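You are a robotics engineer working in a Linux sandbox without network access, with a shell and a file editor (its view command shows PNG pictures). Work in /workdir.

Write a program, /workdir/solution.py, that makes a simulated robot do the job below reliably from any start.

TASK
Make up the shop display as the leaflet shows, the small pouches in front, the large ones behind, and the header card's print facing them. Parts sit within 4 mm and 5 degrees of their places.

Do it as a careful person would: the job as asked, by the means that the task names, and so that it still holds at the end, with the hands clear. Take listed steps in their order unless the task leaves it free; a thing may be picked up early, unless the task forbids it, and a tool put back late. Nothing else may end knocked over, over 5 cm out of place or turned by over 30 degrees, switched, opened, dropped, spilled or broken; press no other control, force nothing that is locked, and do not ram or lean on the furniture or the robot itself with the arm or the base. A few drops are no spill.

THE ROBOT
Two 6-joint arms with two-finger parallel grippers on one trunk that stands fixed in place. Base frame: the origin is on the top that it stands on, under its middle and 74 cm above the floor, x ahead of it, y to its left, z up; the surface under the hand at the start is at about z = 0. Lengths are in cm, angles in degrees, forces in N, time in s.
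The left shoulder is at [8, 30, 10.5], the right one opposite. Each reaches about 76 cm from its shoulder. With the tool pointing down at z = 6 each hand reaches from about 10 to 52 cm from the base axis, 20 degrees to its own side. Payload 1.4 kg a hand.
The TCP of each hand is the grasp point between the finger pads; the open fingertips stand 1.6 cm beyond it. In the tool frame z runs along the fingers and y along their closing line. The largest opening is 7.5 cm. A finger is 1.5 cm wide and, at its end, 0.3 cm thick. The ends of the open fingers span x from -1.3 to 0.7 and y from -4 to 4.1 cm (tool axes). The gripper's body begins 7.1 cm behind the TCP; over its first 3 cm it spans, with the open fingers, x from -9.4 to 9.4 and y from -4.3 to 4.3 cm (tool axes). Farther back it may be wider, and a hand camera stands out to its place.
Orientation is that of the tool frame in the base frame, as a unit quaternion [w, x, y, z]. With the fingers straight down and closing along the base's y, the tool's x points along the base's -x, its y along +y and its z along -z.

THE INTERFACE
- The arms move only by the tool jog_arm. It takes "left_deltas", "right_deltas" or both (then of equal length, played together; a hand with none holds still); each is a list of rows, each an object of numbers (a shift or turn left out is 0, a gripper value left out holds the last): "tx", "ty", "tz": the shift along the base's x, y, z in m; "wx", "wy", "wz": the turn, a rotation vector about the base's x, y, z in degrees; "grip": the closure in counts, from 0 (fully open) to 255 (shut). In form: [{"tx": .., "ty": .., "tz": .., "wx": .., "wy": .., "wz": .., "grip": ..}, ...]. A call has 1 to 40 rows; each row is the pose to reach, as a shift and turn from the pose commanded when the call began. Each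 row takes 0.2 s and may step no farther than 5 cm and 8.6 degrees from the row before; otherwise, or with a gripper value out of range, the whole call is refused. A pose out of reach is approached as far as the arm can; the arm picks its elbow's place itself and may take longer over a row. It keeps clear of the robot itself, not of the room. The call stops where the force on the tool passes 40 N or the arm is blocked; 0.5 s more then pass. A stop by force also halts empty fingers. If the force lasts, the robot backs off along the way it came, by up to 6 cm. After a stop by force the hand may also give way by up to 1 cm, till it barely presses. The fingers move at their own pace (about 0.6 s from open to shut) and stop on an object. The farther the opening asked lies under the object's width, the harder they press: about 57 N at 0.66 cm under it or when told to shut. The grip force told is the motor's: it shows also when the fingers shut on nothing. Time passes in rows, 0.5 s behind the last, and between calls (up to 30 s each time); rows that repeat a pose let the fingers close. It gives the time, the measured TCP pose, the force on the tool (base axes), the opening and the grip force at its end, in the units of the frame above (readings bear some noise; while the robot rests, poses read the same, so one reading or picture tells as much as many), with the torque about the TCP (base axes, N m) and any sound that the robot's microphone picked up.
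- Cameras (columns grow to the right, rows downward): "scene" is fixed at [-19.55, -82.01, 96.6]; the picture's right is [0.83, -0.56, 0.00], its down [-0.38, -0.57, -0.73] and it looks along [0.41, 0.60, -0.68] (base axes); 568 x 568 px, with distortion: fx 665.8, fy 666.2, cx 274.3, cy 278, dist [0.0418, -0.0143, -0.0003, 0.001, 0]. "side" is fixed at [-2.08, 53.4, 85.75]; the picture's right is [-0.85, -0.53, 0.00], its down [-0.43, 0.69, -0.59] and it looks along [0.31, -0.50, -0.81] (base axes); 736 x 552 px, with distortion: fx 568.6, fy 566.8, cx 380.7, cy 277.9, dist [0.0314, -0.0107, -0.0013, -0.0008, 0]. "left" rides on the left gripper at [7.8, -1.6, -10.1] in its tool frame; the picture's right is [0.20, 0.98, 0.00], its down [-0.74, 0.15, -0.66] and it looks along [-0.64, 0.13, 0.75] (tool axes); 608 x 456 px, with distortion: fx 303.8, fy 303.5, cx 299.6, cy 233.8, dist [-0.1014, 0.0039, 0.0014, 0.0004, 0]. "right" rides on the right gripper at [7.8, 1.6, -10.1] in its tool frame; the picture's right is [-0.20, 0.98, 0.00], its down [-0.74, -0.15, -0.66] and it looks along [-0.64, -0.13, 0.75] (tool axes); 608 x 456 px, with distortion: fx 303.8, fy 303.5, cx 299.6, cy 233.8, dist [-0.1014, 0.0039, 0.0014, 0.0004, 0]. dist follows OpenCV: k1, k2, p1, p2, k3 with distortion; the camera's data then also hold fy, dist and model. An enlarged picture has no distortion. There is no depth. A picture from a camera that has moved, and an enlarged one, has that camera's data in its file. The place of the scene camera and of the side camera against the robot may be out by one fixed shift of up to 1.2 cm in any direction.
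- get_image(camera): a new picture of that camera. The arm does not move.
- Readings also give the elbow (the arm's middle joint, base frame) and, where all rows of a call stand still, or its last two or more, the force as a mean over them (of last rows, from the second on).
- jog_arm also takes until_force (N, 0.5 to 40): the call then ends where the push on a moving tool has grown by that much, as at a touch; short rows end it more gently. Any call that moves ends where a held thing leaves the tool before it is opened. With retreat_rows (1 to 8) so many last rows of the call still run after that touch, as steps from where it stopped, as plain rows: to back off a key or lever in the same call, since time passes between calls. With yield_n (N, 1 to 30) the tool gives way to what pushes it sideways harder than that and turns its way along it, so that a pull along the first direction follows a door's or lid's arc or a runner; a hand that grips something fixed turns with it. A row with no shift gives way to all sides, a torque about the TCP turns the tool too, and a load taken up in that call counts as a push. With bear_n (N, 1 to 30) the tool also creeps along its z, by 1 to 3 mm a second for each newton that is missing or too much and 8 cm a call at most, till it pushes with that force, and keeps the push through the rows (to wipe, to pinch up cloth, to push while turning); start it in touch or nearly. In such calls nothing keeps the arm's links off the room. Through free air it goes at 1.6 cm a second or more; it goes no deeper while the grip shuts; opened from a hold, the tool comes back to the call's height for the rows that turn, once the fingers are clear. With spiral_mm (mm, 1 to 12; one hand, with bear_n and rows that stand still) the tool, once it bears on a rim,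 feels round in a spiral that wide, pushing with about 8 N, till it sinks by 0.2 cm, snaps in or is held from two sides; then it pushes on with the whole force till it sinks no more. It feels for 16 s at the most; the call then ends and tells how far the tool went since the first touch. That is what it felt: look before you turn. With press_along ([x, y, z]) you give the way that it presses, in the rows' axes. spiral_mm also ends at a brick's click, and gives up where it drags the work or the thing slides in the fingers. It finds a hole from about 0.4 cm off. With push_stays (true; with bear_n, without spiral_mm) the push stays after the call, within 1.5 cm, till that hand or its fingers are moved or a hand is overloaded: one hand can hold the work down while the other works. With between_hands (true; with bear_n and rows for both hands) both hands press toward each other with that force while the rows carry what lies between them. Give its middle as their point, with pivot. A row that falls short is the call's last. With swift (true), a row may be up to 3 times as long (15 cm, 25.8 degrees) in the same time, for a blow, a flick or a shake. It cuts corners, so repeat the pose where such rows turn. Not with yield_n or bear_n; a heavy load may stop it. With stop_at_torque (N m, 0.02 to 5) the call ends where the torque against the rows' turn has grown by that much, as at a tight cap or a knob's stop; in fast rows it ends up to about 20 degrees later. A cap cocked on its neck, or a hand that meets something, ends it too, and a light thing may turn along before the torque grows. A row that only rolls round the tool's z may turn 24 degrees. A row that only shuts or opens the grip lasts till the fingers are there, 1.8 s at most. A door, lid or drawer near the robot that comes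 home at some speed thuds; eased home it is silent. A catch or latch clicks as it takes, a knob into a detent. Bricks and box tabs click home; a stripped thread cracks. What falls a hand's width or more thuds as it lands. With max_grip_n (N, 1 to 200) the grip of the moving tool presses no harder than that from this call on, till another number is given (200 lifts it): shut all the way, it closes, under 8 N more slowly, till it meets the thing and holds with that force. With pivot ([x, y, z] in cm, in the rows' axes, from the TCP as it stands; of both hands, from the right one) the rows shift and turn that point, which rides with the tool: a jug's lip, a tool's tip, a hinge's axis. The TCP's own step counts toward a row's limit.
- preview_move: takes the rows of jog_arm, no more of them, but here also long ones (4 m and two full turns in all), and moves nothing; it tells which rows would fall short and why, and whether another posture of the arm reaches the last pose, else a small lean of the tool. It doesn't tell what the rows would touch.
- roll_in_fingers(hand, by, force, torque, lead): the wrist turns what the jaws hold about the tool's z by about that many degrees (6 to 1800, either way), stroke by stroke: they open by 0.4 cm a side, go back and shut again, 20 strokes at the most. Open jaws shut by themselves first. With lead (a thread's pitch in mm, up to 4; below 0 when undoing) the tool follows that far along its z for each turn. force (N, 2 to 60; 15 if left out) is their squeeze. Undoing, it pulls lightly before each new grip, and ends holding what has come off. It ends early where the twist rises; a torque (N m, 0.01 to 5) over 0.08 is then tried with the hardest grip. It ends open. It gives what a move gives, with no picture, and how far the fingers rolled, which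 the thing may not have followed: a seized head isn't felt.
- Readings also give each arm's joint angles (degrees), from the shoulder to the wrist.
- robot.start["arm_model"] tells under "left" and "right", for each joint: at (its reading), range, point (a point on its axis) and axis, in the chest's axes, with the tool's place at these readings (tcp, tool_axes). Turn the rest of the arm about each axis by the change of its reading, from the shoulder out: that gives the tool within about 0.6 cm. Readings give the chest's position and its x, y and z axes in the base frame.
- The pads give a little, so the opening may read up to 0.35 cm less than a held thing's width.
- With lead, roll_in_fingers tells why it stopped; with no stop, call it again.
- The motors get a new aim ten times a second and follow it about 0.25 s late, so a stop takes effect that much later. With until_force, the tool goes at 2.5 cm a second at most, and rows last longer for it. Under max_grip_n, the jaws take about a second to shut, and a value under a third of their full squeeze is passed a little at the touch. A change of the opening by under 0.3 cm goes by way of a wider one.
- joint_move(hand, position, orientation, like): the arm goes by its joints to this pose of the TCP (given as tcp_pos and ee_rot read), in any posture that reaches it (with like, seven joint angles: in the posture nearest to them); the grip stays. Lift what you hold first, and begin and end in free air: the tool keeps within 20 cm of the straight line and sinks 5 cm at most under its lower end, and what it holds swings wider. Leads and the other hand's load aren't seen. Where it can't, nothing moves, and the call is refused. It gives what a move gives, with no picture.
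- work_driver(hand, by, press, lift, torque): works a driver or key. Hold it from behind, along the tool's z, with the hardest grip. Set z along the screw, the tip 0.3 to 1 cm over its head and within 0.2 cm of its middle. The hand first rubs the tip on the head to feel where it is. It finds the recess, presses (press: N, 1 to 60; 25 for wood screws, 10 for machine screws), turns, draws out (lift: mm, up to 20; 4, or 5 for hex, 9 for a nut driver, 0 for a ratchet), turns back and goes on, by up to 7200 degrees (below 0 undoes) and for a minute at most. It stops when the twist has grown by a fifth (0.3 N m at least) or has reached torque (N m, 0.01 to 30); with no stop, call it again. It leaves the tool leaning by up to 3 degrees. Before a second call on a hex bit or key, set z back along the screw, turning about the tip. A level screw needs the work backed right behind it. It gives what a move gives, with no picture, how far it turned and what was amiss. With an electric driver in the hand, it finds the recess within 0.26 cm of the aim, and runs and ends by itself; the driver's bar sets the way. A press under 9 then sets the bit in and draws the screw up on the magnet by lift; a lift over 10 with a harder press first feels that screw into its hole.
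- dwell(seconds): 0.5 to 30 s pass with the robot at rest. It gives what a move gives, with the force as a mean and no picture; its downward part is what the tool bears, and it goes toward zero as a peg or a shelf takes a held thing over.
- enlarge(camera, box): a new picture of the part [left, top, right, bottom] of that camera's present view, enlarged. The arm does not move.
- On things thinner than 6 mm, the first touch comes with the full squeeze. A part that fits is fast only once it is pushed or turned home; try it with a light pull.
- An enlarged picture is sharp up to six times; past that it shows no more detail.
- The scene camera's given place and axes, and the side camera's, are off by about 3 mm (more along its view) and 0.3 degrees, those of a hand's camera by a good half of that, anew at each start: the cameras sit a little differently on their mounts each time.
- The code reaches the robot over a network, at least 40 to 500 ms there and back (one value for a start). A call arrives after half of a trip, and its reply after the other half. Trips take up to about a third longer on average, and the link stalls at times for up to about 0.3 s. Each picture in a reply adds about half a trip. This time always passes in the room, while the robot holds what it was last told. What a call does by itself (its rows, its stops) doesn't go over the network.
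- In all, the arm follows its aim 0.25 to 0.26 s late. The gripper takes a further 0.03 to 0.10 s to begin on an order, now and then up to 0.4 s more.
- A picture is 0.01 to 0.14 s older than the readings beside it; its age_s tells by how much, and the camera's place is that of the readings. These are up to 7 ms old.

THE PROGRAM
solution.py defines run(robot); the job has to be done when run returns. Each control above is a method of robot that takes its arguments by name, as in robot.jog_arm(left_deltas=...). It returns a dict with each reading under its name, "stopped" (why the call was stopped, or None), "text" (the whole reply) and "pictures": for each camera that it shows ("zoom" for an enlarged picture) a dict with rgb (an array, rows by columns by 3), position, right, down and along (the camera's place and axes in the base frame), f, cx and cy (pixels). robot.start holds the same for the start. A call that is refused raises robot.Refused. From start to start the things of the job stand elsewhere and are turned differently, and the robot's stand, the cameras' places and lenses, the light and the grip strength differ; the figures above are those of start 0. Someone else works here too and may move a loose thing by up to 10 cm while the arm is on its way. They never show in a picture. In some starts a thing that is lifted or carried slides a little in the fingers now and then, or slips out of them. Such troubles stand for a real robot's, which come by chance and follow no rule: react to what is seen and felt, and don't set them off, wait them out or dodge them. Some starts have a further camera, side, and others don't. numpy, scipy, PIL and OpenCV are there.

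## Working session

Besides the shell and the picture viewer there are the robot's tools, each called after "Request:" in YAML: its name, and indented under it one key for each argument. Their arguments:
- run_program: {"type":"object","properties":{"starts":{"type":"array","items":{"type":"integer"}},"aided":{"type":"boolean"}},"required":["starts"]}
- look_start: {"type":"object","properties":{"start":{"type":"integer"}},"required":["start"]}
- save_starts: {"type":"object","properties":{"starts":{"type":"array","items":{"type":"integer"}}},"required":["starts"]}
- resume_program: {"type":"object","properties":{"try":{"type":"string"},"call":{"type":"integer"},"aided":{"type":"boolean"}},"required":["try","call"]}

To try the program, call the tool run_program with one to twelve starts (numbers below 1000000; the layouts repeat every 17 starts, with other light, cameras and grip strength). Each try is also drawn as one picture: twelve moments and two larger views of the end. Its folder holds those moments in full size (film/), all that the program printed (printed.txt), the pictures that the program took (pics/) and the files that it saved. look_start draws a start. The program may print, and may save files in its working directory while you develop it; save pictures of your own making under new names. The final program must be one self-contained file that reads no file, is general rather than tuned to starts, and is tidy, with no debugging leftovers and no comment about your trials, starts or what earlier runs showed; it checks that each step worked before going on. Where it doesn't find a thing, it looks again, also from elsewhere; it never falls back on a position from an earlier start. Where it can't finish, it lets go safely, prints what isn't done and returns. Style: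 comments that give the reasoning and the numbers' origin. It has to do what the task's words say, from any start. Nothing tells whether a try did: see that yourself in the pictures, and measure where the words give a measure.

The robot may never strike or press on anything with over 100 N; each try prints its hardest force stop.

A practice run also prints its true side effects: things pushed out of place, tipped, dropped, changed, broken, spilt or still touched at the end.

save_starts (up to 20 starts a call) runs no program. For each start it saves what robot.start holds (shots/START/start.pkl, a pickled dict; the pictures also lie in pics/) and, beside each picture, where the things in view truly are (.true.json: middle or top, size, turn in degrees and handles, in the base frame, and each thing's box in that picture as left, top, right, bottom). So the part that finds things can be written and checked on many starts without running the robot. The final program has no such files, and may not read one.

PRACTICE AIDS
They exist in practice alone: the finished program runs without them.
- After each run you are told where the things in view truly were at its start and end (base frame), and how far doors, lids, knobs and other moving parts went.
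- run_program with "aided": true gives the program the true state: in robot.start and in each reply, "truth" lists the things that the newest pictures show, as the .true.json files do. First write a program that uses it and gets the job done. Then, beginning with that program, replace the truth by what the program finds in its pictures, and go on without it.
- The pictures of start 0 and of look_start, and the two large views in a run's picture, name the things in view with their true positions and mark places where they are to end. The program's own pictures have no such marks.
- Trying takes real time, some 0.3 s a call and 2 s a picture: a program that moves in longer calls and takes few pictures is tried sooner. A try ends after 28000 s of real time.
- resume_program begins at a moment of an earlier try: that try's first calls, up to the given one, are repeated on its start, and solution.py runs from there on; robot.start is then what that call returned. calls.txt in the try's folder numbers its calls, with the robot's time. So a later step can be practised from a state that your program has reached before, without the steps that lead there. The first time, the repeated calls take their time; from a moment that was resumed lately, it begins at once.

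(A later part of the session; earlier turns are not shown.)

```bash
cd /workdir && cat src/g_bench.py src/h_survey.py
```

```text
# ------------------------------------------------------------------------- what is where

class Thing:
    """A solid, placed in the frame of what carries it: tray, rack, an arm, or None for the table.
    goal is its place in the tray, and origin the carrier and place that it was last taken from."""

    def __init__(self, name, solid, goal=None, carrier=None, local=None):
        self.name, self.solid, self.goal, self.carrier, self.local = name, solid, goal, carrier, local
        self.round, self.origin, self.failures = isinstance(solid, Round), None, 0

    @property
    def held(self):
        return isinstance(self.carrier, Arm)

    @property
    def placed(self):
        return isinstance(self.carrier, Thing) and self.carrier.solid is TRAY

    @property
    def known(self):
        return self.local is not None and (not isinstance(self.carrier, Thing) or self.carrier.known)

    @property
    def pose(self):
        return self.local if self.carrier is None else self.carrier.pose @ self.local

    def put(self, T, carrier=None):
        self.carrier, self.local = carrier, T if carrier is None else inv(carrier.pose) @ T

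    def points(self, T=None):
        """A lattice over its bounding box."""
        lattice = list(itertools.product(*np.linspace(self.solid.low, self.solid.high, 3).T))
        return apply(self.pose if T is None else T, lattice)


def models(things):
    return [(thing.solid, thing.pose) for thing in things if thing.known]


def in_sight(view, points, others):
    """Which of the points the camera has in its picture, with none of the others before them."""
    return view.shows(points)[1] & (cast(others, view.eye, unit(points - view.eye))[0] > norm(points - view.eye) - 0.5)


def behind(eye, points, centres, radii):
    """Which of the points are hidden from the eye by spheres; there may be a stack of sets of those."""
    along = (centres - eye) @ unit(points - eye).T
    return ((norm(centres - eye)[..., None] ** 2 - along ** 2 < radii[:, None] ** 2) & (along < norm(points - eye))).any(-2)


RIM = np.array([(x, y, TRAY_HEIGHT) for x in np.linspace(-13, 13, 5) for y in np.linspace(-10, 10, 5) if abs(x) > 12 or abs(y) > 9])
TRAY_BOXES = [((-TRAY_X, -TRAY_Y, 0), (TRAY_X, TRAY_Y, FLOOR)), ((-TRAY_X, -TRAY_Y, 0), (TRAY_X, WALL - TRAY_Y, TRAY_HEIGHT)),
              ((-TRAY_X, SLOT_Y - 0.5, 0), (TRAY_X, TRAY_Y, TRAY_HEIGHT)),
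              ((-TRAY_X, -TRAY_Y, 0), (WALL - TRAY_X, TRAY_Y, TRAY_HEIGHT)), ((TRAY_X - WALL, -TRAY_Y, 0), (TRAY_X, TRAY_Y, TRAY_HEIGHT))]
# The leaflet stands with its foot near the back wall; the side wall is over 54 cm to its left.
WALL_BOXES = [((LEAFLET_FOOT + 1, -150, 0), (60, 150, 150)), ((-150, 54, 0), (60, 100, 150))]
TALLEST = {"pouch": 11.0, "card": 17.5}


class Bench:
    """The things and the arms: where they are, and the moves and looks that keep that known."""

    def __init__(self, robot):
        self.robot, self.arms = robot, [Arm(robot, hand) for hand in ARM_BASE]
        self.lenses = {name: View(picture) for name, picture in robot.start["pictures"].items() if name not in ARM_BASE}
        self.tray, self.rack, self.leaflet = Thing("tray", TRAY), Thing("rack", RACK), Thing("leaflet", LEAFLET)
        goals = [shift(x, ROW_Y[1], FLOOR) @ turn(2, np.pi / 2) for x in CROSS_X] + [shift(0, y, FLOOR) for y in (*GUIDE_Y, SLOT_Y)]
        names = [f"short divider {n}" for n in (1, 2, 3)] + [f"long divider {n}" for n in (1, 2)] + ["header card"]
        self.cards = [Thing(name, solid, goal, self.rack, T) for name, goal, (solid, T) in zip(names, goals, RACKED)]
        self.pouches = [Thing(f"{size} {word} pouch", make_pouch(height, colour), shift(x, y, FLOOR))
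                        for size, height, y in zip(("small", "medium", "large"), POUCH_HEIGHTS, ROW_Y)
                        for (colour, word), x in zip(COLOURS.items(), COLUMN_X)]
        self.things = [self.tray, self.rack, self.leaflet] + self.cards + self.pouches

    def other(self, arm):
        return self.arms[arm is self.arms[0]]

    def group(self, carrier):
        return [thing for thing in self.things if thing is carrier or thing.carrier is carrier]

    def but(self, things):
        return models(thing for thing in self.things if thing not in things)

    # Keeping clear

    def spheres(self, arm, opening=None):
        load = [(*apply(thing.local, row[:3]), row[3]) for thing in self.group(arm) for row in spheres_in(thing.solid)]
        return spheres_of(arm.hand, arm.opening if opening is None else opening, load)

    def body(self, arm, q=None):
        """Centres and radii of the arm's spheres."""
        spheres = self.spheres(arm)
        return place_spheres(links(arm.base, arm.q if q is None else q), spheres), spheres[:, 4]

    def obstacles(self, arm, leave_out=(), postures=None, floor=0.0):
        """All that the arm could meet; the other arm as it stands, or in the given postures."""
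        other, boxes = self.other(arm), []
        rods = MAST + [(other.base[:3, 3] * (1, 1, 0), other.base[:3, 3], 5.0)]
        for q in [other.q] if postures is None else postures:
            # The robot keeps its arms 2.5 cm apart of itself.
            rods += [(centre, centre, radius + 2.5 + arm.shyness) for centre, radius in zip(*self.body(other, q)) if radius > 0.8]
        for thing in self.things:
            if not thing.known or thing in leave_out or thing.carrier is arm:
                continue
            if thing.round:
                rods.append((*apply(thing.pose, [UP, UP * (thing.solid.high[2] - POUCH_RADIUS)]), POUCH_RADIUS))
            elif thing is self.tray:
                boxes += [(thing.pose, *box) for box in TRAY_BOXES]
            elif thing is self.leaflet:
                boxes.append((thing.pose @ turn(1, LEAFLET_LEAN), (-0.8, -LEAFLET_HALF - 0.5, 0), (1, LEAFLET_HALF + 0.5, LEAFLET_LENGTH + 0.5)))
                boxes.append((thing.pose, (7, -LEAFLET_HALF, 0), (LEAFLET_FOOT, LEAFLET_HALF, 10)))
                boxes += [(thing.pose, *box) for box in WALL_BOXES]
            else:
                boxes.append((thing.pose, thing.solid.low, thing.solid.high))
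        # Behind the arms' feet nothing is in any picture.
        boxes.append((np.eye(4), (-60, -150, 0), (-25, 150, 150)))
        return Obstacles(boxes, rods, floor)

    def floor(self):
        """How high the hands must stay for the sake of things not found yet."""
        return max([TALLEST["pouch" if thing.round else "card"] for thing in self.cards + self.pouches if not thing.known] + [0])

    def planner(self, arm, floor=0.0, **choices):
        return Planner(arm, self.spheres(arm), self.obstacles(arm, floor=max(floor, self.floor()), **choices))

    def travel(self, arm, goals, margin=2.0, floor=0.0):
        """Go to the first of the goal angles to which there is a way."""
        planner = self.planner(arm, floor)
        for q, share in itertools.product(goals[:3], (1, 0.55)):
            corners = planner.way(arm.q, q, margin * share)
            if corners:
                arm.lead = np.zeros(6)
                return arm.follow(corners)
        raise NoWay(f"no clear way for the {arm.hand} arm")

    def park(self, arm, points, weights=1.0, postures=()):
        """Raise the arm to where it hides least of the points from the fixed cameras, and is clear
        of the other arm in these postures too."""
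        side = np.sign(arm.nominal[1, 3])
        q = np.array([(side * swing, *rest, 0, 0) for swing in range(-30, 76, 13)
                      for rest in ((-35, 35, 20), (-55, 30, 30), (-35, 0, 50), (-15, 0, 30))]) * DEG
        q = q[arm.room(q) > 0]
        clearance = self.planner(arm, TALLEST["card"], postures=[self.other(arm).q, *postures]).clearance(q)
        centres, radii = self.body(arm, q)
        cost = 2 * np.maximum(5 - clearance, 0) + 0.01 * norm(q - arm.q)
        for lens in self.lenses.values():
            cost += (behind(lens.eye, points, centres, radii + 1.5) * weights).mean(1)
        self.travel(arm, q[cost.argsort()], 3.0)

    # Looking

    def cover(self, view, own=None):
        for arm in self.arms:
            spheres = spheres_of(arm.hand, arm.opening)
            spheres = spheres[spheres[:, 0] <= 2] if arm is own else spheres
            view.cover_spheres(place_spheres(links(arm.base, arm.q), spheres), spheres[:, 4] + (0.4 if arm.sightings else 1.2))
        for a, b, radius in MAST + [(arm.base[:3, 3] * (1, 1, 0), arm.base[:3, 3] + (1, 0, 6), 4.5) for arm in self.arms]:
            view.cover_spheres(np.linspace(a, b, 20), [radius] * 20)
        return view

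    def look(self, arm):
        return self.cover(arm.look(), arm)

    def fixed_views(self, points=None):
        """New pictures of the fixed cameras; given points, enlargements from those that have them."""
        views = []
        for name, lens in self.lenses.items():
            if points is None:
                picture = self.robot.get_image(camera=name)["pictures"][name]
            elif lens.shows(points)[1].mean() > 0.6:
                pixels = lens.project(points)[0]
                box = np.clip([pixels.min(0) - 8, pixels.max(0) + 8], 0, (lens.width, lens.height))
                picture = self.robot.enlarge(camera=name, box=box.ravel().astype(int).tolist())["pictures"]["zoom"]
            else:
                continue
            views.append(self.cover(View(picture, lens.T)))
            views[-1].lens = lens
        return views

    def register(self, view, covariance):
        """Put a picture's camera where the tray in it says that it is."""
        group = self.group(self.tray)
        fit = Fit([view], models(group), self.but(group), view.eye, covariance)
        if fit.firm:
            view.T = inv(fit.M) @ view.T
        return fit

    def register_near(self, view):
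        """The same for a camera that is out by only some millimetres at the tray."""
        R = np.eye(6)
        R[:3, 3:] = np.cross(np.eye(3), view.eye - self.tray.pose[:3, 3]).T
        return self.register(view, R @ spread(0.5, 0.6) @ R.T)

    def follow_up(self, views, thing, covariance):
        """Fit a thing that stands on the table, with all in it, near where it was last seen."""
        group, T = self.group(thing), flatten(thing.pose)
        fit = Fit(views, moved(T @ inv(thing.pose), models(group)), self.but(group), T[:3, 3], covariance)
        if fit.firm:
            thing.put(fit.M @ T)
        return fit

    def viewpoints(self, arm, points, leave_out, reach=(22, 36), merit=None, postures=()):
        """Angles, in free air, from which the hand's camera sees the points, best first. The other arm
        is to be in the postures meanwhile, and in the last of them for the picture."""
        postures = [self.other(arm).q, *postures]
        q = np.vstack([arm.q, arm.looking_at(points.mean(0), *reach)])
        q = q[self.planner(arm, TALLEST["pouch"], postures=postures).clearance(q) > (3 if arm.sightings else 5)][:120]
        others, scores = self.but(leave_out), []
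        blockers = place_spheres(links(self.other(arm).base, postures[-1]), ARM_SPHERES), ARM_SPHERES[:, 4] + 1
        for angles in q:
            view = arm.preview(angles)
            seen = in_sight(view, points, others) & ~behind(view.eye, points, *blockers)
            scores.append(seen.mean() ** 2 * (merit(angles, view) if merit else 1) / (1 + 0.05 * norm(angles - arm.q)))
        return q[np.argsort(scores)[::-1]]
# ----------------------------------------------------------------------- finding it all

TABLE_PLACES = {"tray": grid((12, 56), (-24, 42), 2), "rack": grid((10, 72), (-20, 66), 2),
                "leaflet": grid((36, 76), (-24, 50), 2.5), "pouch": grid((0, 68), (-52, 36), 1.2)}
WORK_AREA = grid((10, 60), (-40, 60), 5) + 3 * UP
# A pouch in clear view of one camera gains 60 to 125.
SEEN_POUCH = 35


class Surveyor(Bench):
    """Finds the things in the fixed cameras' pictures, and with the hands' where those don't do."""

    def get_ready(self):
        self.locate_leaflet([self.cover(View(self.robot.start["pictures"][name])) for name in self.lenses])
        # A hand may start right beside things, so it first goes straight up.
        for arm in self.arms:
            arm.follow(arm.column(arm.pose, 26 - arm.pose[2, 3]), 2.0)

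    def survey(self):
        """Find everything that isn't in a hand."""
        views = self.overview()
        self.locate_leaflet(views)
        self.locate_tray(views)
        self.locate_rack(views)
        self.locate_pouches(views)
        # What contradicts the models now is the room's or the light's doing, and no news later.
        self.news(views)
        for arm in self.arms:
            if not arm.calibrated:
                self.calibrate(arm)
        self.complete(views)

    def news(self, views):
        """Raster cells that contradict the models and haven't done so before."""
        count = 0
        for view, odd in zip(views, Survey(views).contradictions(self.but(()))):
            count += (odd & ~view.lens.clutter).sum()
            view.lens.clutter |= cv2.dilate(odd.astype(np.uint8), np.ones((3, 3))) > 0
        return count

    def glance(self):
        """Has anything been moved? A pouch that has, by 4 cm, gives 20 to 400 cells."""
        if self.news(self.fixed_views()) > 18:
            raise Surprise("something has been moved")

    def overview(self, points=WORK_AREA, before=()):
        """Fixed pictures with the arms out of the way, most of all of what was hidden before."""
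        weights = 0.15 ** sum(view.shows(points)[1] for view in before)
        for arm in self.arms:
            self.park(arm, points, weights)
        return self.fixed_views()

    def locate_leaflet(self, views):
        _, T = find_leaflet(views, TABLE_PLACES["leaflet"], [])
        fitted, fit = best_fitting(views, [T], [(LEAFLET, np.eye(4))], [], spread((0.8, 0.8, 0.6), (0.4, 0.4, 1.5)))
        self.leaflet.put(fitted if fit.good else T)

    def locate_tray(self, views):
        """The tray fixes the frame of all else: the cameras are put where it shows them to be."""
        group = self.group(self.tray)
        contents = [(TRAY, np.eye(4))] + [(thing.solid, thing.local) for thing in group[1:]]
        for _ in range(3):
            survey, others = Survey(views), self.but(group)
            T, _ = find_tray(survey, survey.layer(others), TABLE_PLACES["tray"], contents, others)
            zooms = self.fixed_views(self.tray.points(T)) or views
            T, fit = best_fitting(zooms, [T, T @ turn(2, np.pi)], contents, others, spread(0.7, (0.4, 0.4, 1.5)))
            if fit.good and fit.expected > 300:
                break
            views += self.overview(before=views)
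        if not fit.good:
            raise Surprise("the tray can't be found")
        self.tray.put(T)
        for zoom in zooms:
            self.register(zoom, spread(1.0, 0.3))
            zoom.lens.T = zoom.T
        for view in views:
            view.T = view.lens.T

    def locate_rack(self, views):
        group, survey = self.group(self.rack), Survey(views)
        contents = [(RACK, np.eye(4))] + [(card.solid, card.local) for card in group[1:]]
        others = self.but(group)
        T, fit = find_rack(survey, survey.layer(others), TABLE_PLACES["rack"], contents, others, [self.rack.pose] if self.rack.known else [])
        self.rack.local = T if fit.good else None

    def locate_pouches(self, views):
        """Those outside the tray. One that shows too little is put down as not found."""
        loose, survey = [pouch for pouch in self.pouches if pouch.carrier is None], Survey(views)
        found = find_pouches(survey, survey.layer(self.but(loose)), TABLE_PLACES["pouch"], [pouch.solid for pouch in loose])
        for pouch, (gain, place) in zip(loose, found):
            pouch.local = shift(*place) if gain > SEEN_POUCH else None

    def complete(self, views):
        """Look with the hands for what is still missing, where the pictures so far showed least."""
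        points = grid((4, 68), (-48, 64), 4) + 3 * UP
        points = points[self.obstacles(self.arms[0], postures=[]).distance(points) > 1]
        tried = np.ones(len(points))
        for _ in range(6):
            # The pouches stand together, and the rack is to the left of the tray.
            if not self.rack.known:
                locate, near, far = self.locate_rack, [self.tray.pose[:3, 3] + (5, 30, 0)], 25
            elif not all(pouch.known for pouch in self.pouches):
                locate, near, far = self.locate_pouches, [thing.pose[:3, 3] for thing in [self.tray] + self.pouches if thing.known], 8
            else:
                return
            need = (tried * np.exp(-norm(points[:, None] - near).min(1) / far)
                    * 0.3 ** sum(in_sight(view, points, self.but(())) for view in views))
            patches = norm(points[:, None] - points) < 11
            patch = patches[(patches @ need).argmax()]
            tried[patch] *= 0.3
            arm = self.arms[int(points[patch, 1].mean() < 0)]
            self.travel(arm, self.viewpoints(arm, points[patch], (), (28, 42)), 3, TALLEST["pouch"])
            views.append(self.look(arm))
            locate(views)

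    def calibrate(self, arm):
        """Learn the arm's errors from looks at the tray, each from where the model is least sure."""
        def gain(q, view):
            J = arm.sensitivity(q - arm.errors[:6])
            return np.linalg.slogdet(np.eye(6) + np.linalg.solve(2 * arm.REST, J @ arm.doubt @ J.T))[1]

        arm.sightings, front = [], 0
        arm.calibrate()
        for _ in range(12):
            goals = self.viewpoints(arm, apply(self.tray.pose, RIM), [self.tray], merit=gain)
            self.travel(arm, goals, 3 if arm.sightings else 4.5, TALLEST["pouch"])
            view = self.look(arm)
            J = arm.sensitivity(arm.reading)
            self.register(view, 2.5 * J @ arm.doubt @ J.T + 4 * arm.REST)
            fit = self.register(view, 9 * arm.REST)
            if fit.firm:
                arm.sightings.append((arm.reading, view.T, fit.information))
                arm.calibrate()
                # From this near, the slot and the labels tell front from back beyond doubt.
                back = Fit([view], [(TRAY, self.tray.pose @ turn(2, np.pi))], self.but([self.tray]), view.eye, arm.REST, False)
                front += fit.share - back.share
            if len(arm.sightings) == 6:
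                if front < 0:
                    self.tray.put(self.tray.pose @ turn(2, np.pi))
                self.park(arm, WORK_AREA)
                self.glance()
                arm.calibrated = True
                return
        raise Surprise(f"the {arm.hand} hand's camera doesn't find the tray")
```

```bash
cd /workdir && cat src/i_choose.py
```

```text
# ------------------------------------------------------------- choosing grips and hands

# grip: the tool in the thing's frame. before, after: the thing's bearing (yaw, lean) where it is
# taken and where it is left; after is None if it has to change hands first. place: a spot on the
# table, or None for its goal.
Plan = namedtuple("Plan", "cost arm grip before after place")
DEPTH = TRAY_HEIGHT - FLOOR


def grips_of(thing):
    """Ways to hold it, and what speaks against each: a long lever and a slanting tool."""
    top = thing.solid.high[2]
    if thing.round:
        # The pads then lie on the band, where the pouch is a plain cylinder.
        rows = [(0, top - 2.0, 0, tilt) for tilt in (-10, *range(0, 73, 8))]
    elif thing.solid is HEADER:
        rows = itertools.product((-11.2, -10, -8.5, -7, -5, -2.5, 0, 2.5, 5, 7, 8.5, 10, 11.2),
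                                 (5, 7, 9, 10.5, 12, 13.5, 15), (0, 180), range(-100, 101, 10))
    else:
        # Between the slots, and 2.2 cm deep.
        rows = itertools.product((-9.5, -3.2, 3.2, 9.5) if thing.solid is LONG else (-6.2, -0.8, 0, 0.8, 6.2),
                                 [top - 0.6], (0, 180), range(-24, 49, 8))
    x, z, yaw, tilt = np.array(list(rows), float).T
    grips = shifts(np.c_[x, 0 * x, z]) @ pointing(yaw * DEG, tilt * DEG)
    costs = (tilt / (70 if thing.solid is HEADER else 25)) ** 2 + (x / 9) ** 2
    if not thing.round:
        # The card has to stay a centimetre before the gripper's body and the camera's bracket.
        local = np.array([apply(inv(grip), spheres_in(thing.solid)[:, :3]) for grip in grips])
        x, z = local[..., 0], local[..., 2]
        costs[((z < -5) & (x > -11) & (x < 2) | (z < -8.2) & (x > -11) & (x < 11.5)).any(1)] = np.inf
    return grips[np.isfinite(costs)], costs[np.isfinite(costs)]


def bearings(thing, taking):
    """A pouch may face any way and a divider either way. Cards may lean a little, which helps
    the wrist and gets the gripper's body past the header."""
    if thing.round:
        return np.array([(yaw, 0) for yaw in range(0, 360, 15)]) * DEG
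    return np.array(list(itertools.product((0,) if taking or thing.solid is HEADER else (0, 180), (0, -3, 3, -9, 9)))) * DEG


def upright(thing):
    return thing.pose @ turn(0, -np.arcsin(thing.local[2, 1]))


def depth_at(thing, taking):
    """How deep it sits where it is taken or left."""
    return RACK_DEPTH if taking and not thing.placed else DEPTH


def posed(thing, T, taking, bearing, height):
    """The thing at T, turned to its bearing and raised. A slot has 1 mm of play, so a card can
    lean the more, the less of it is in; it is left standing upright."""
    most = 0.1 / max(depth_at(thing, taking) - height, 0.5) * (1 if taking else np.clip(height - 0.5, 0, 1))
    return shift(z=height) @ T @ turn(2, bearing[..., 0]) @ turn(0, np.clip(bearing[..., 1], -most, most))


def backing(arm, thing, tools):
    """The tool poses from which the open hand comes to these, and to which it goes back. They
    tilt outward where the wrist can't do otherwise."""
    if thing.solid is HEADER or thing.held and thing.carrier is not arm:
        backed = tools @ shift(z=-8)
    else:
        # Over a pouch the fingertips are then higher than any other pouch.
        height = np.maximum(13.3 - tools[..., 2, 3], 4.8) if thing.round else np.full(tools.shape[:-2], 5.5)
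        backed = shifts(height[..., None] * UP) @ tools
    flat = backed.reshape(-1, 4, 4)
    step = Rotation.from_rotvec(5 * DEG * np.cross(unit((flat[:, :3, 3] - arm.base[:3, 3]) * (1, 1, 0)), UP)).as_matrix()
    for _ in range(5):
        short = arm.angles(flat)[:, 3] > arm.limits[3, 1] - 5 * DEG
        flat[short, :3, :3] = step[short] @ flat[short, :3, :3]
    return flat.reshape(backed.shape)


def gape(thing, taking):
    """The fingers' opening round it: wide for finding it, narrow among others in the tray."""
    wide, narrow = (6.8, 5.8) if thing.round else (4.5, 2.6) if thing.solid is HEADER else (2.2, 1.5)
    return wide if taking and not thing.placed else narrow


def hands_apart(hand, grips, other_hand, other_grip):
    """The gap between two hands that hold one card, for each of the first hand's grips."""
    a, b = (spheres[spheres[:, 0] == 6, 1:] for spheres in (spheres_of(hand, 4.5), spheres_of(other_hand, 4.5)))
    centres = apply(other_grip, b[:, :3])
    return np.array([(norm(apply(grip, a[:, None, :3]) - centres) - a[:, None, 3] - b[:, 3]).min() for grip in grips])


class Chooser(Surveyor):
    """Works out which hand takes a thing, and how, so that it can also set it down."""

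    def source(self, thing, plan, height=0.0):
        return posed(thing, upright(thing), True, plan.before, height)

    def target(self, thing, plan, height=0.0):
        return posed(thing, self.tray.pose @ thing.goal if plan.place is None else plan.place, False, plan.after, height)

    def rate(self, arm, thing, T, grips, taking):
        """For each grip on the thing at T, its least cost from near obstacles and joint limits,
        and the bearing that gives it. After failures, chance has a say, so that others get tried."""
        choices, depth = bearings(thing, taking), depth_at(thing, taking)
        low, middle, high = (posed(thing, T, taking, choices, height)[:, None] @ grips for height in (0, depth / 2, depth + 1))
        q = arm.angles(np.stack([low, middle, high, backing(arm, thing, low)]))
        room, costs = arm.room(q).min(0), np.full(low.shape[:2], np.inf)
        within = room > 2.5 * DEG
        if within.any():
            planner = Planner(arm, spheres_of(arm.hand, gape(thing, taking)), self.obstacles(arm, [thing], postures=[]))
            clearance = np.min([planner.clearance(part[within]) for part in (q[0], q[2], q[3], (q[0] + q[3]) / 2)], 0)
            costs[within] = (np.where(clearance > 0.1, 1.5 * np.maximum(1.5 - clearance, 0) ** 2, np.inf)
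                             + np.maximum(1.5 - room[within] / (8 * DEG), 0) ** 2)
        costs += (choices[:, 1, None] / (9 * DEG)) ** 2 + RNG.uniform(0, max(thing.failures - 1, 0), costs.shape)
        return costs.min(0), choices[costs.argmin(0)]

    def takings(self, arm, thing, T):
        """Grips, their costs and the bearings for taking it from T."""
        grips, costs = grips_of(thing)
        cost, before = self.rate(arm, thing, T, grips, True)
        return grips, costs + cost, before

    def best_plan(self, arm, thing, takings, place=None):
        grips, costs, before = takings
        cost, after = self.rate(arm, thing, self.tray.pose @ thing.goal if place is None else place, grips, False)
        best = (costs + cost).argmin()
        return Plan(costs[best] + cost[best], arm, grips[best], before[best], after[best], place)

    def plan(self, thing):
        """The best plan to bring it to its goal. A pouch may be set down on the way, for the other
        hand or for another grip, and a card may change hands in the air."""
        if thing.held:
            takings = {thing.carrier: (inv(thing.local)[None], np.zeros(1), np.zeros((1, 2)))}
        else:
            takings = {arm: self.takings(arm, thing, upright(thing)) for arm in self.arms}
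        plans = [self.best_plan(arm, thing, takings[arm]) for arm in takings]
        first = min(takings, key=lambda arm: takings[arm][1].min())
        grips, costs, before = takings[first]
        if not thing.round:
            best = costs.argmin()
            plans.append(Plan(costs[best] + 20, first, grips[best], before[best], None, None))
        elif min(plan.cost for plan in plans) > 3.5:
            for place in self.free_spots(thing, first):
                there = self.best_plan(first, thing, takings[first], place)
                if np.isfinite(there.cost):
                    onward = min(self.best_plan(arm, thing, self.takings(arm, thing, place)).cost for arm in self.arms)
                    plans.append(there._replace(cost=there.cost + min(onward, 20) + 1.5))
        plan = min(plans, key=lambda plan: plan.cost)
        if not np.isfinite(plan.cost):
            raise Trouble(f"no hand can bring the {thing.name} to its place")
        return plan

    def free_spots(self, thing, arm):
        """Spots in good reach of both arms, between things that are known to stand on the table."""
        standing = [other.pose[:2, 3] for other in self.things if other.known] + [base[:2, 3] for base in ARM_BASE.values()]
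        hull, spots = ConvexHull(standing).equations, grid((10, 50), (-36, 36), 2)
        spots = spots[(spots[:, :2] @ hull[:, :2].T + hull[:, 2] < 0).all(1) & (norm(spots - thing.pose[:3, 3]) > 5)]
        room = self.obstacles(arm, [thing], postures=[]).distance(spots + 4.5 * UP)
        reach = np.max([np.abs(norm(spots[:, :2] - base[:2, 3]) - 36) for base in ARM_BASE.values()], 0)
        costs, chosen = np.where(room > 4.2, reach, np.inf), []
        while len(chosen) < 10 and np.isfinite(costs.min()):
            chosen.append(spots[costs.argmin()])
            costs[norm(spots - chosen[-1]) < 5] = np.inf
        return shifts(np.reshape(chosen, (-1, 3)))

    def meeting(self, card):
        """A pose in the air, and a grip, for the other hand to take over a card: a grip with which
        it can put the card in, or else one that leaves room for a better grip of the first hand."""
        giver, taker = card.carrier, self.other(card.carrier)
        grips, costs = grips_of(card)
        onward = {arm: costs + self.rate(arm, card, self.tray.pose @ card.goal, grips, False)[0] for arm in self.arms}
        apart = hands_apart(taker.hand, grips, giver.hand, inv(card.local))
        fallback = costs + 10 + onward[giver].min()
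        fallback[hands_apart(taker.hand, grips, giver.hand, grips[onward[giver].argmin()]) < 4.5] = np.inf
        costs = np.minimum(onward[taker], fallback) + np.where(apart > 3.5, 0.3 * np.maximum(7 - apart, 0), np.inf)
        chosen = [i for i in costs.argsort()[:60] if np.isfinite(costs[i])]
        grips, costs = grips[chosen], costs[chosen]

        count = 3000
        tilts = RNG.normal(size=(2, count)) * 25 * DEG
        poses = (shifts(RNG.uniform((18, -18, 14), (50, 25, 32), (count, 3))) @ turn(2, RNG.uniform(0, 2 * np.pi, count))
                 @ turn(0, tilts[0]) @ turn(1, tilts[1]))
        gives = giver.angles(np.stack([poses @ inv(card.local) @ shift(z=z) for z in (0, -8)], 1))
        usable = giver.room(gives).min(1) > 8 * DEG
        poses, gives = poses[usable], gives[usable]
        takes = taker.angles(np.stack([poses[:, None] @ grips @ shift(z=z) for z in (0, -8)], 2))
        room = np.minimum(taker.room(takes).min(2), giver.room(gives).min(1)[:, None])
        costs = np.where(room > 8 * DEG, costs + 15 * DEG / np.abs(room), np.inf)
        for i, j in zip(*np.unravel_index(costs.argsort(None)[:400], costs.shape)):
            if (np.isfinite(costs[i, j]) and self.planner(giver, TALLEST["pouch"], postures=[]).clearance(gives[i]).min() > 3
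                    and Planner(taker, spheres_of(taker.hand, 4.5), self.obstacles(taker, [card], gives[i])).clearance(takes[i, j]).min() > 1):
                return gives[i, 0], takes[i, j], grips[j]
        raise Trouble(f"the hands can't pass on the {card.name}")
```

```bash
cd /workdir && cat src/j_handle.py src/k_job.py
```

```text
# ------------------------------------------------------------------- picking and placing

TIPS = np.array([(0, 0, 1.6), (0, 0, -1.6)])


def in_fingers(thing, opening):
    """The opening reads 4.2 on a pouch, 0.2 on a card and 0 on nothing."""
    return 3.6 < opening < 4.9 if thing.round else 0.08 < opening < 0.55


def foot(thing):
    """The points that go in first: a pouch's middle, a card's two corners."""
    return np.outer([0] if thing.round else [-1, 1], (thing.solid.high[0], 0, 0))


class Handler(Chooser):
    """Takes a thing and sets it down, measuring each step in close-up pictures."""

    # Measuring

    def sight(self, arm, thing):
        """Find a thing exactly, as this arm reckons, before it is gripped."""
        view, carrier = self.look(arm), thing.carrier
        if isinstance(carrier, Thing) and not self.follow_up([view], carrier, spread((1.0, 1.0, 0.4), (0.6, 0.6, 2.5))).firm:
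            raise Surprise(f"the {carrier.name} isn't where it was")
        T, others = thing.pose, self.but([thing])
        if carrier is None:
            T, colour = flatten(T), thing.solid.materials[0]
            fits = {height: Fit([view], [(make_pouch(height, colour), T)], others, T[:3, 3], spread((0.9, 0.9, 0.3), (0.8, 0.8, 0)))
                    for height in POUCH_HEIGHTS}
            fit = fits[thing.solid.high[2]]
            if not fit.good or fit.share < max(other.share for other in fits.values()) - 0.05:
                raise Surprise(f"the {thing.name} isn't where it was")
        else:
            leeway = (0.5, 1.0) if thing.held else (0.2, 0.5) if thing.round else ((0.3, 0.05, 0.05), (1.0, 0.1, 0.2))
            fit = Fit([view], [(thing.solid, T)], others, T[:3, 3], spread(*leeway, T))
        if fit.good:
            thing.put(fit.M @ T, carrier)

    def views_of_tray(self, arm, thing):
        """Pictures whose cameras are all placed by the tray, as this arm reckons it. The hand's
        own camera sees a card edge on, so for a card the other cameras look too."""
        view = self.look(arm)
        views = [view] if self.follow_up([view], self.tray, spread((0.6, 0.6, 0.3), (0.5, 0.5, 1.2))).firm else []
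        if not thing.round or not views:
            more = [self.look(self.other(arm))] + self.fixed_views(np.vstack([self.tray.points(), thing.points()]))
            views += [view for view in more if self.register_near(view).firm]
        if not views:
            raise Surprise("the tray isn't where it was")
        return views

    def measure(self, thing, views):
        """Find how the thing lies in the fingers. The pads fix its middle plane, but for the error
        of the camera's mount; within that plane it may be as before, or have slid."""
        arm, level = thing.carrier, thing.local.copy()
        if not in_fingers(thing, arm.opening):
            raise Surprise(f"the {thing.name} has slipped out")
        level[1, :3] = unit(level[1, :3] * (1, 1, 0) if thing.round else level[1, :3] * (0, 1, 0))
        u, _, vt = np.linalg.svd(level[:3, :3] * [[1], [100], [1]])
        T, tool = arm.pose @ pose(u @ vt, level[:3, 3] * (1, 0, 1)), arm.pose
        still, slid = (Fit(views, [(thing.solid, T)], self.but([thing]), tool[:3, 3], spread((cm, 0.08, cm), (0.4, angle, 0.4), tool))
                       for cm, angle in ((0.2, 0.8), (0.9, 6)))
        fit = slid if slid.share > still.share + 0.04 else still
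        if fit.good:
            thing.put(fit.M @ T, arm)
        return fit.good

    def inspect(self, thing, views):
        """Measure how a thing stands in the tray."""
        T, others = thing.pose, self.but([thing])
        if thing.round:
            T = self.tray.pose @ shift(*thing.local[:2, 3], FLOOR)
            leeways = ((0.25, 0.25, 0.03), (0.2, 0.2, 0)), (0.7, (8, 8, 0))
        else:
            leeways = ((0.12, 0.04, 0.05), (1.0, 0.1, 0.05)), ((0.2, 0.2, 0.8), (2, 2, 0.5))
        seated, loose = (Fit(views, [(thing.solid, T)], others, T[:3, 3], spread(*leeway, T)) for leeway in leeways)
        fit = loose if loose.share > seated.share + 0.15 else seated
        if fit.good:
            thing.put(fit.M @ T, self.tray)
        elif fit.expected > 40 and fit.share < 0.4:
            raise Surprise(f"the {thing.name} isn't where it was set down")

    # Gripping

    def close_on(self, arm, thing, tool):
        """From the backed pose to the tool pose, and shut; or else back again."""
        backed = backing(arm, thing, tool)
        try:
            arm.line(backed, between(tool, backed, 1.0)[2], pace=1.5)
            arm.settle(TIPS, 0.2, 2)
            arm.line(tool)
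            arm.settle(TIPS, 0.15, 2)
            arm.grip(0)
            if not in_fingers(thing, arm.opening):
                raise Surprise(f"the fingers missed the {thing.name}")
        except Trouble:
            self.back_off(arm, thing, backed)
            raise

    def back_off(self, arm, thing, backed, taking=True):
        arm.relax()
        arm.grip(gape(thing, taking))
        arm.line(backed, pace=1.5)

    def let_go(self, thing, carrier):
        arm = thing.carrier
        thing.put(thing.pose, carrier)
        self.back_off(arm, thing, backing(arm, thing, arm.pose), False)

    def lift(self, arm):
        """Straight up, as far as the arm can, till fingers and load are higher than any pouch."""
        centres, radii = self.body(arm)
        height = TALLEST["pouch"] + 1 - (centres[:, 2] - radii)[self.spheres(arm)[:, 0] == 6].min()
        if height > 0.5:
            arm.follow(arm.column(forward(arm.base, arm.aim), height), 1.5)

    # Moving things

    def make_room(self, thing, plan):
        """The other hand keeps out of the way; when a card is to go in, it watches from the side."""
        arm, watcher = plan.arm, self.other(plan.arm)
        poses = [] if thing.held else [self.source(thing, plan)]
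        poses += [] if plan.after is None else [self.target(thing, plan), self.target(thing, plan, DEPTH + 0.6)]
        tools = np.array(poses) @ plan.grip
        postures = arm.angles(np.array([*backing(arm, thing, tools[:2]), *tools]))
        postures, T = postures[np.isfinite(postures).all(1)], poses[-1]

        def broadside(_, view):
            return (0.2 + abs(unit(view.eye - T[:3, 3]) @ T[:3, 1])) / norm(view.eye - T[:3, 3])

        if not thing.round and plan.after is not None:
            points = np.vstack([thing.points(T)[::3], apply(self.tray.pose, RIM)])
            with suppress(NoWay):
                return self.travel(watcher, self.viewpoints(watcher, points, self.group(self.tray), (26, 48), broadside, postures), 2.5)
        way = np.vstack([np.linspace(postures[0], postures[1], 4), postures])
        if self.planner(watcher, postures=way).clearance(watcher.q) < 1.5:
            self.park(watcher, thing.points(T), postures=way)

    def fetch(self, thing, plan):
        arm = plan.arm
        arm.grip(gape(thing, True))
        self.travel(arm, [arm.angles(backing(arm, thing, self.source(thing, plan) @ plan.grip))], floor=TALLEST["pouch"])
        self.glance()
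        self.sight(arm, thing)
        tool, lifted = (self.source(thing, plan, height) @ plan.grip for height in (0, depth_at(thing, True) + 1))
        self.close_on(arm, thing, tool)
        thing.origin, thing.carrier, thing.local = (thing.carrier, thing.local), arm, inv(plan.grip)
        arm.line(lifted, pace=0.8)
        self.lift(arm)

    def pass_on(self, card):
        giver, taker = card.carrier, self.other(card.carrier)
        gives, takes, grip = self.meeting(card)
        self.park(taker, WORK_AREA, postures=np.linspace(giver.q, gives, 4))
        self.travel(giver, [gives], floor=TALLEST["pouch"])
        taker.grip(gape(card, True))
        self.travel(taker, [takes[1]], floor=TALLEST["pouch"])
        self.sight(taker, card)
        self.close_on(taker, card, card.pose @ grip)
        card.carrier, card.local = taker, inv(grip)
        self.back_off(giver, card, giver.pose @ shift(z=-8))

    def bring(self, thing, plan):
        """Carry it to 3 cm over the tray's rim; that leaves room in case it has slid down."""
        arm = plan.arm
        column = arm.column(self.target(thing, plan, DEPTH + 1.0) @ inv(thing.local), 6.0, thing.local[:3, 3])
        self.travel(arm, column[::-2], floor=TALLEST["pouch"])
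        arm.follow([arm.aim] * 2 + [q for q in column[::-1] if forward(arm.base, q)[2, 3] < arm.pose[2, 3]][:-2], 1.5)

    def lower(self, thing, T, tolerance, tries=3, pace=0.6):
        """Move the held thing to T. Friction leaves it up to 2 mm high; if more, it has met something."""
        arm = thing.carrier
        arm.line(T @ inv(thing.local), pace=pace)
        arm.settle(apply(thing.local, foot(thing)), tolerance, tries)
        if (apply(thing.pose, foot(thing)) - apply(T, foot(thing)))[:, 2].max() > 0.38:
            raise Trouble(f"the {thing.name} doesn't go in")

    def locate_held(self, thing, plan):
        views = self.views_of_tray(plan.arm, thing) if plan.place is None else [self.look(plan.arm)]
        return self.measure(thing, views)

    def stand(self, pouch, plan):
        arm = plan.arm
        if not self.locate_held(pouch, plan):
            raise Trouble(f"the {pouch.name} isn't seen in the fingers")
        self.lower(pouch, self.target(pouch, plan, DEPTH + 0.5), 0.25, pace=1.0)
        self.lower(pouch, self.target(pouch, plan, DEPTH - 0.8), 0.3, 2)
        self.lower(pouch, self.target(pouch, plan, 0.7), 0.3, 2, 1.0)
        self.locate_held(pouch, plan)
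        self.lower(pouch, self.target(pouch, plan, 0.45), 0.1, 4)
        arm.line(shift(z=-0.55) @ forward(arm.base, arm.aim), pace=0.4)
        self.let_go(pouch, self.tray if plan.place is None else None)

    def insert(self, card, plan):
        """A card is only 2 mm shorter than its place. So one end goes in first, a little inside
        its wall, and slides up to that; the other end is then sure to clear its own."""
        arm, half = plan.arm, card.solid.high[0]
        play, extra = 0.2 if card.solid is HEADER else 0.1, 0.08 * (card.failures % 3)

        def at(end, height, inside, rise):
            slope = shift(end * (half + play - inside)) @ turn(1, end * rise / (2 * half)) @ shift(-end * half)
            return self.target(card, plan, height) @ slope

        end = max((-1, 1), key=lambda end: arm.room(arm.angles(at(end, DEPTH + 0.6, 0.28, 1.0) @ inv(card.local))))
        seen = self.locate_held(card, plan)
        self.lower(card, at(end, DEPTH + 0.6, 0.28 + extra, 1.0), 0.12, 4)
        if not (self.locate_held(card, plan) or seen):
            raise Trouble(f"the {card.name} isn't seen in the fingers")
        self.lower(card, at(end, DEPTH + 0.25, 0.28 + extra, 1.0), 0.12, 4)
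        self.lower(card, at(end, DEPTH - 0.6, 0.28 + extra, 1.0), 0.12, 2)
        self.lower(card, at(end, DEPTH - 0.6, -0.12 - extra, 1.0), 0.12, 3)
        self.lower(card, at(end, DEPTH - 1.2, -0.12 - extra, 0.0), 0.12, 2)
        self.lower(card, at(end, 0.8, play, 0.0), 0.15, 2)
        self.locate_held(card, plan)
        self.lower(card, at(end, 0.4, play, 0.0), 0.1, 2)
        arm.line(at(end, -0.35, play, 0.0) @ inv(card.local), pace=0.4)
        if apply(inv(self.tray.pose) @ card.pose, foot(card))[:, 2].max() > FLOOR + 0.35:
            raise Trouble(f"the {card.name} doesn't go home")
        self.let_go(card, self.tray)
        card.local = card.goal @ turn(2, plan.after[0])

    def move(self, thing):
        """One stage of its way to its goal."""
        plan = self.plan(thing)
        if not thing.held or plan.after is not None:
            self.make_room(thing, plan)
        if not thing.held:
            self.fetch(thing, plan)
        if plan.after is None:
            return self.pass_on(thing)
        self.bring(thing, plan)
        (self.stand if thing.round else self.insert)(thing, plan)
        if thing.placed:
            self.inspect(thing, self.views_of_tray(plan.arm, thing))
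# --------------------------------------------------------------------------------- the job

def offset(thing):
    """How far its middle is from its place in the tray, or infinity if it leans by over 3.5 degrees."""
    if not thing.placed or slant(thing.local) > 3.5 * DEG:
        return np.inf
    middle = UP * thing.solid.high[2] / 2
    return norm(apply(thing.local, middle) - apply(thing.goal, middle))


class Worker(Handler):
    """Goes through the leaflet's steps, and gets over what goes wrong on the way."""

    def __init__(self, robot):
        super().__init__(robot)
        self.order = self.cards[3:5] + self.cards[:3] + self.pouches + self.cards[5:]
        self.doubtful = True

    def persist(self, step, thing=None, tries=8):
        """Do a step; after any trouble get clear, look things over if need be, and try again."""
        for attempt in range(tries):
            try:
                if attempt:
                    self.get_clear()
                if self.doubtful:
                    self.survey()
                    self.doubtful = False
                return step()
            except Trouble as trouble:
                print(f"{trouble}; trying again" if attempt < tries - 1 else trouble)
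                self.doubtful |= isinstance(trouble, Surprise) or attempt % 3 == 2
                if thing:
                    thing.failures += 1
        raise GiveUp

    def get_clear(self):
        for thing in self.order:
            if thing.held and not in_fingers(thing, thing.carrier.opening):
                (thing.carrier, thing.local), self.doubtful = thing.origin, True
        for arm in self.arms:
            arm.relax()
            self.lift(arm)

    def place(self, thing, tolerance):
        """Till it is in its place. The pictures are good to a millimetre, so that much is kept in
        hand of the 4 mm; after two more tries a little less will do."""
        def step():
            for stage in range(6):
                if offset(thing) < max(tolerance, 0.32 * (stage > 2)):
                    return
                if not thing.known:
                    raise Surprise(f"the {thing.name} can't be found")
                self.move(thing)
            raise Trouble(f"the {thing.name} doesn't get to its place")

        self.persist(step, thing)

    def check(self):
        """Measure all that is in the tray, from both hands and the fixed cameras."""
        points, views = np.vstack([thing.points() for thing in self.group(self.tray)]), []
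        for arm in self.arms:
            self.park(self.other(arm), points)
            self.travel(arm, self.viewpoints(arm, points, self.group(self.tray), (24, 34), lambda _, view: 0.1 - view.T[2, 2]),
                        floor=TALLEST["pouch"])
            views.append(self.look(arm))
        self.park(self.arms[1], points)
        self.glance()
        views = [view for view in views + self.fixed_views(points) if self.register_near(view).firm]
        if not views:
            raise Surprise("the tray isn't where it was")
        for thing in self.group(self.tray)[1:]:
            self.inspect(thing, views)

    def work(self):
        self.get_ready()
        # The header would be in the way of putting a pouch right, so there is a check before it too.
        for steps in (self.order[:-1], self.order):
            for tolerance in (0.25, 0.32, 0.32):
                due = [thing for thing in steps if offset(thing) >= 0.32]
                if not due:
                    break
                for thing in due:
                    self.place(thing, tolerance)
                self.persist(self.check, tries=3)

    def let_go_safely(self):
        """What is still in a hand goes back down where it came from."""
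        with suppress(Trouble):
            self.get_clear()
        for thing in self.order:
            if thing.held:
                arm, (carrier, local) = thing.carrier, thing.origin
                T = local if carrier is None else carrier.pose @ local
                turned = T @ turn(2, np.arange(0, 360, 15 if thing.round else 180) * DEG) @ inv(thing.local)
                tool = turned[arm.room(arm.angles(turned)).argmax()]
                with suppress(Trouble):
                    self.travel(arm, arm.column(tool, 6.0)[:2:-1])
                    arm.line(tool, pace=0.5)
                with suppress(Trouble):
                    self.let_go(thing, carrier)
        for arm in self.arms:
            with suppress(Trouble):
                self.park(arm, WORK_AREA)


def run(robot):
    worker = Worker(robot)
    with suppress(GiveUp, Trouble):
        worker.work()
    undone = [thing.name for thing in worker.order if offset(thing) > 0.4]
    if undone:
        worker.let_go_safely()
        print("Not done:", ", ".join(undone))
    else:
        print("The display is made up.")
```

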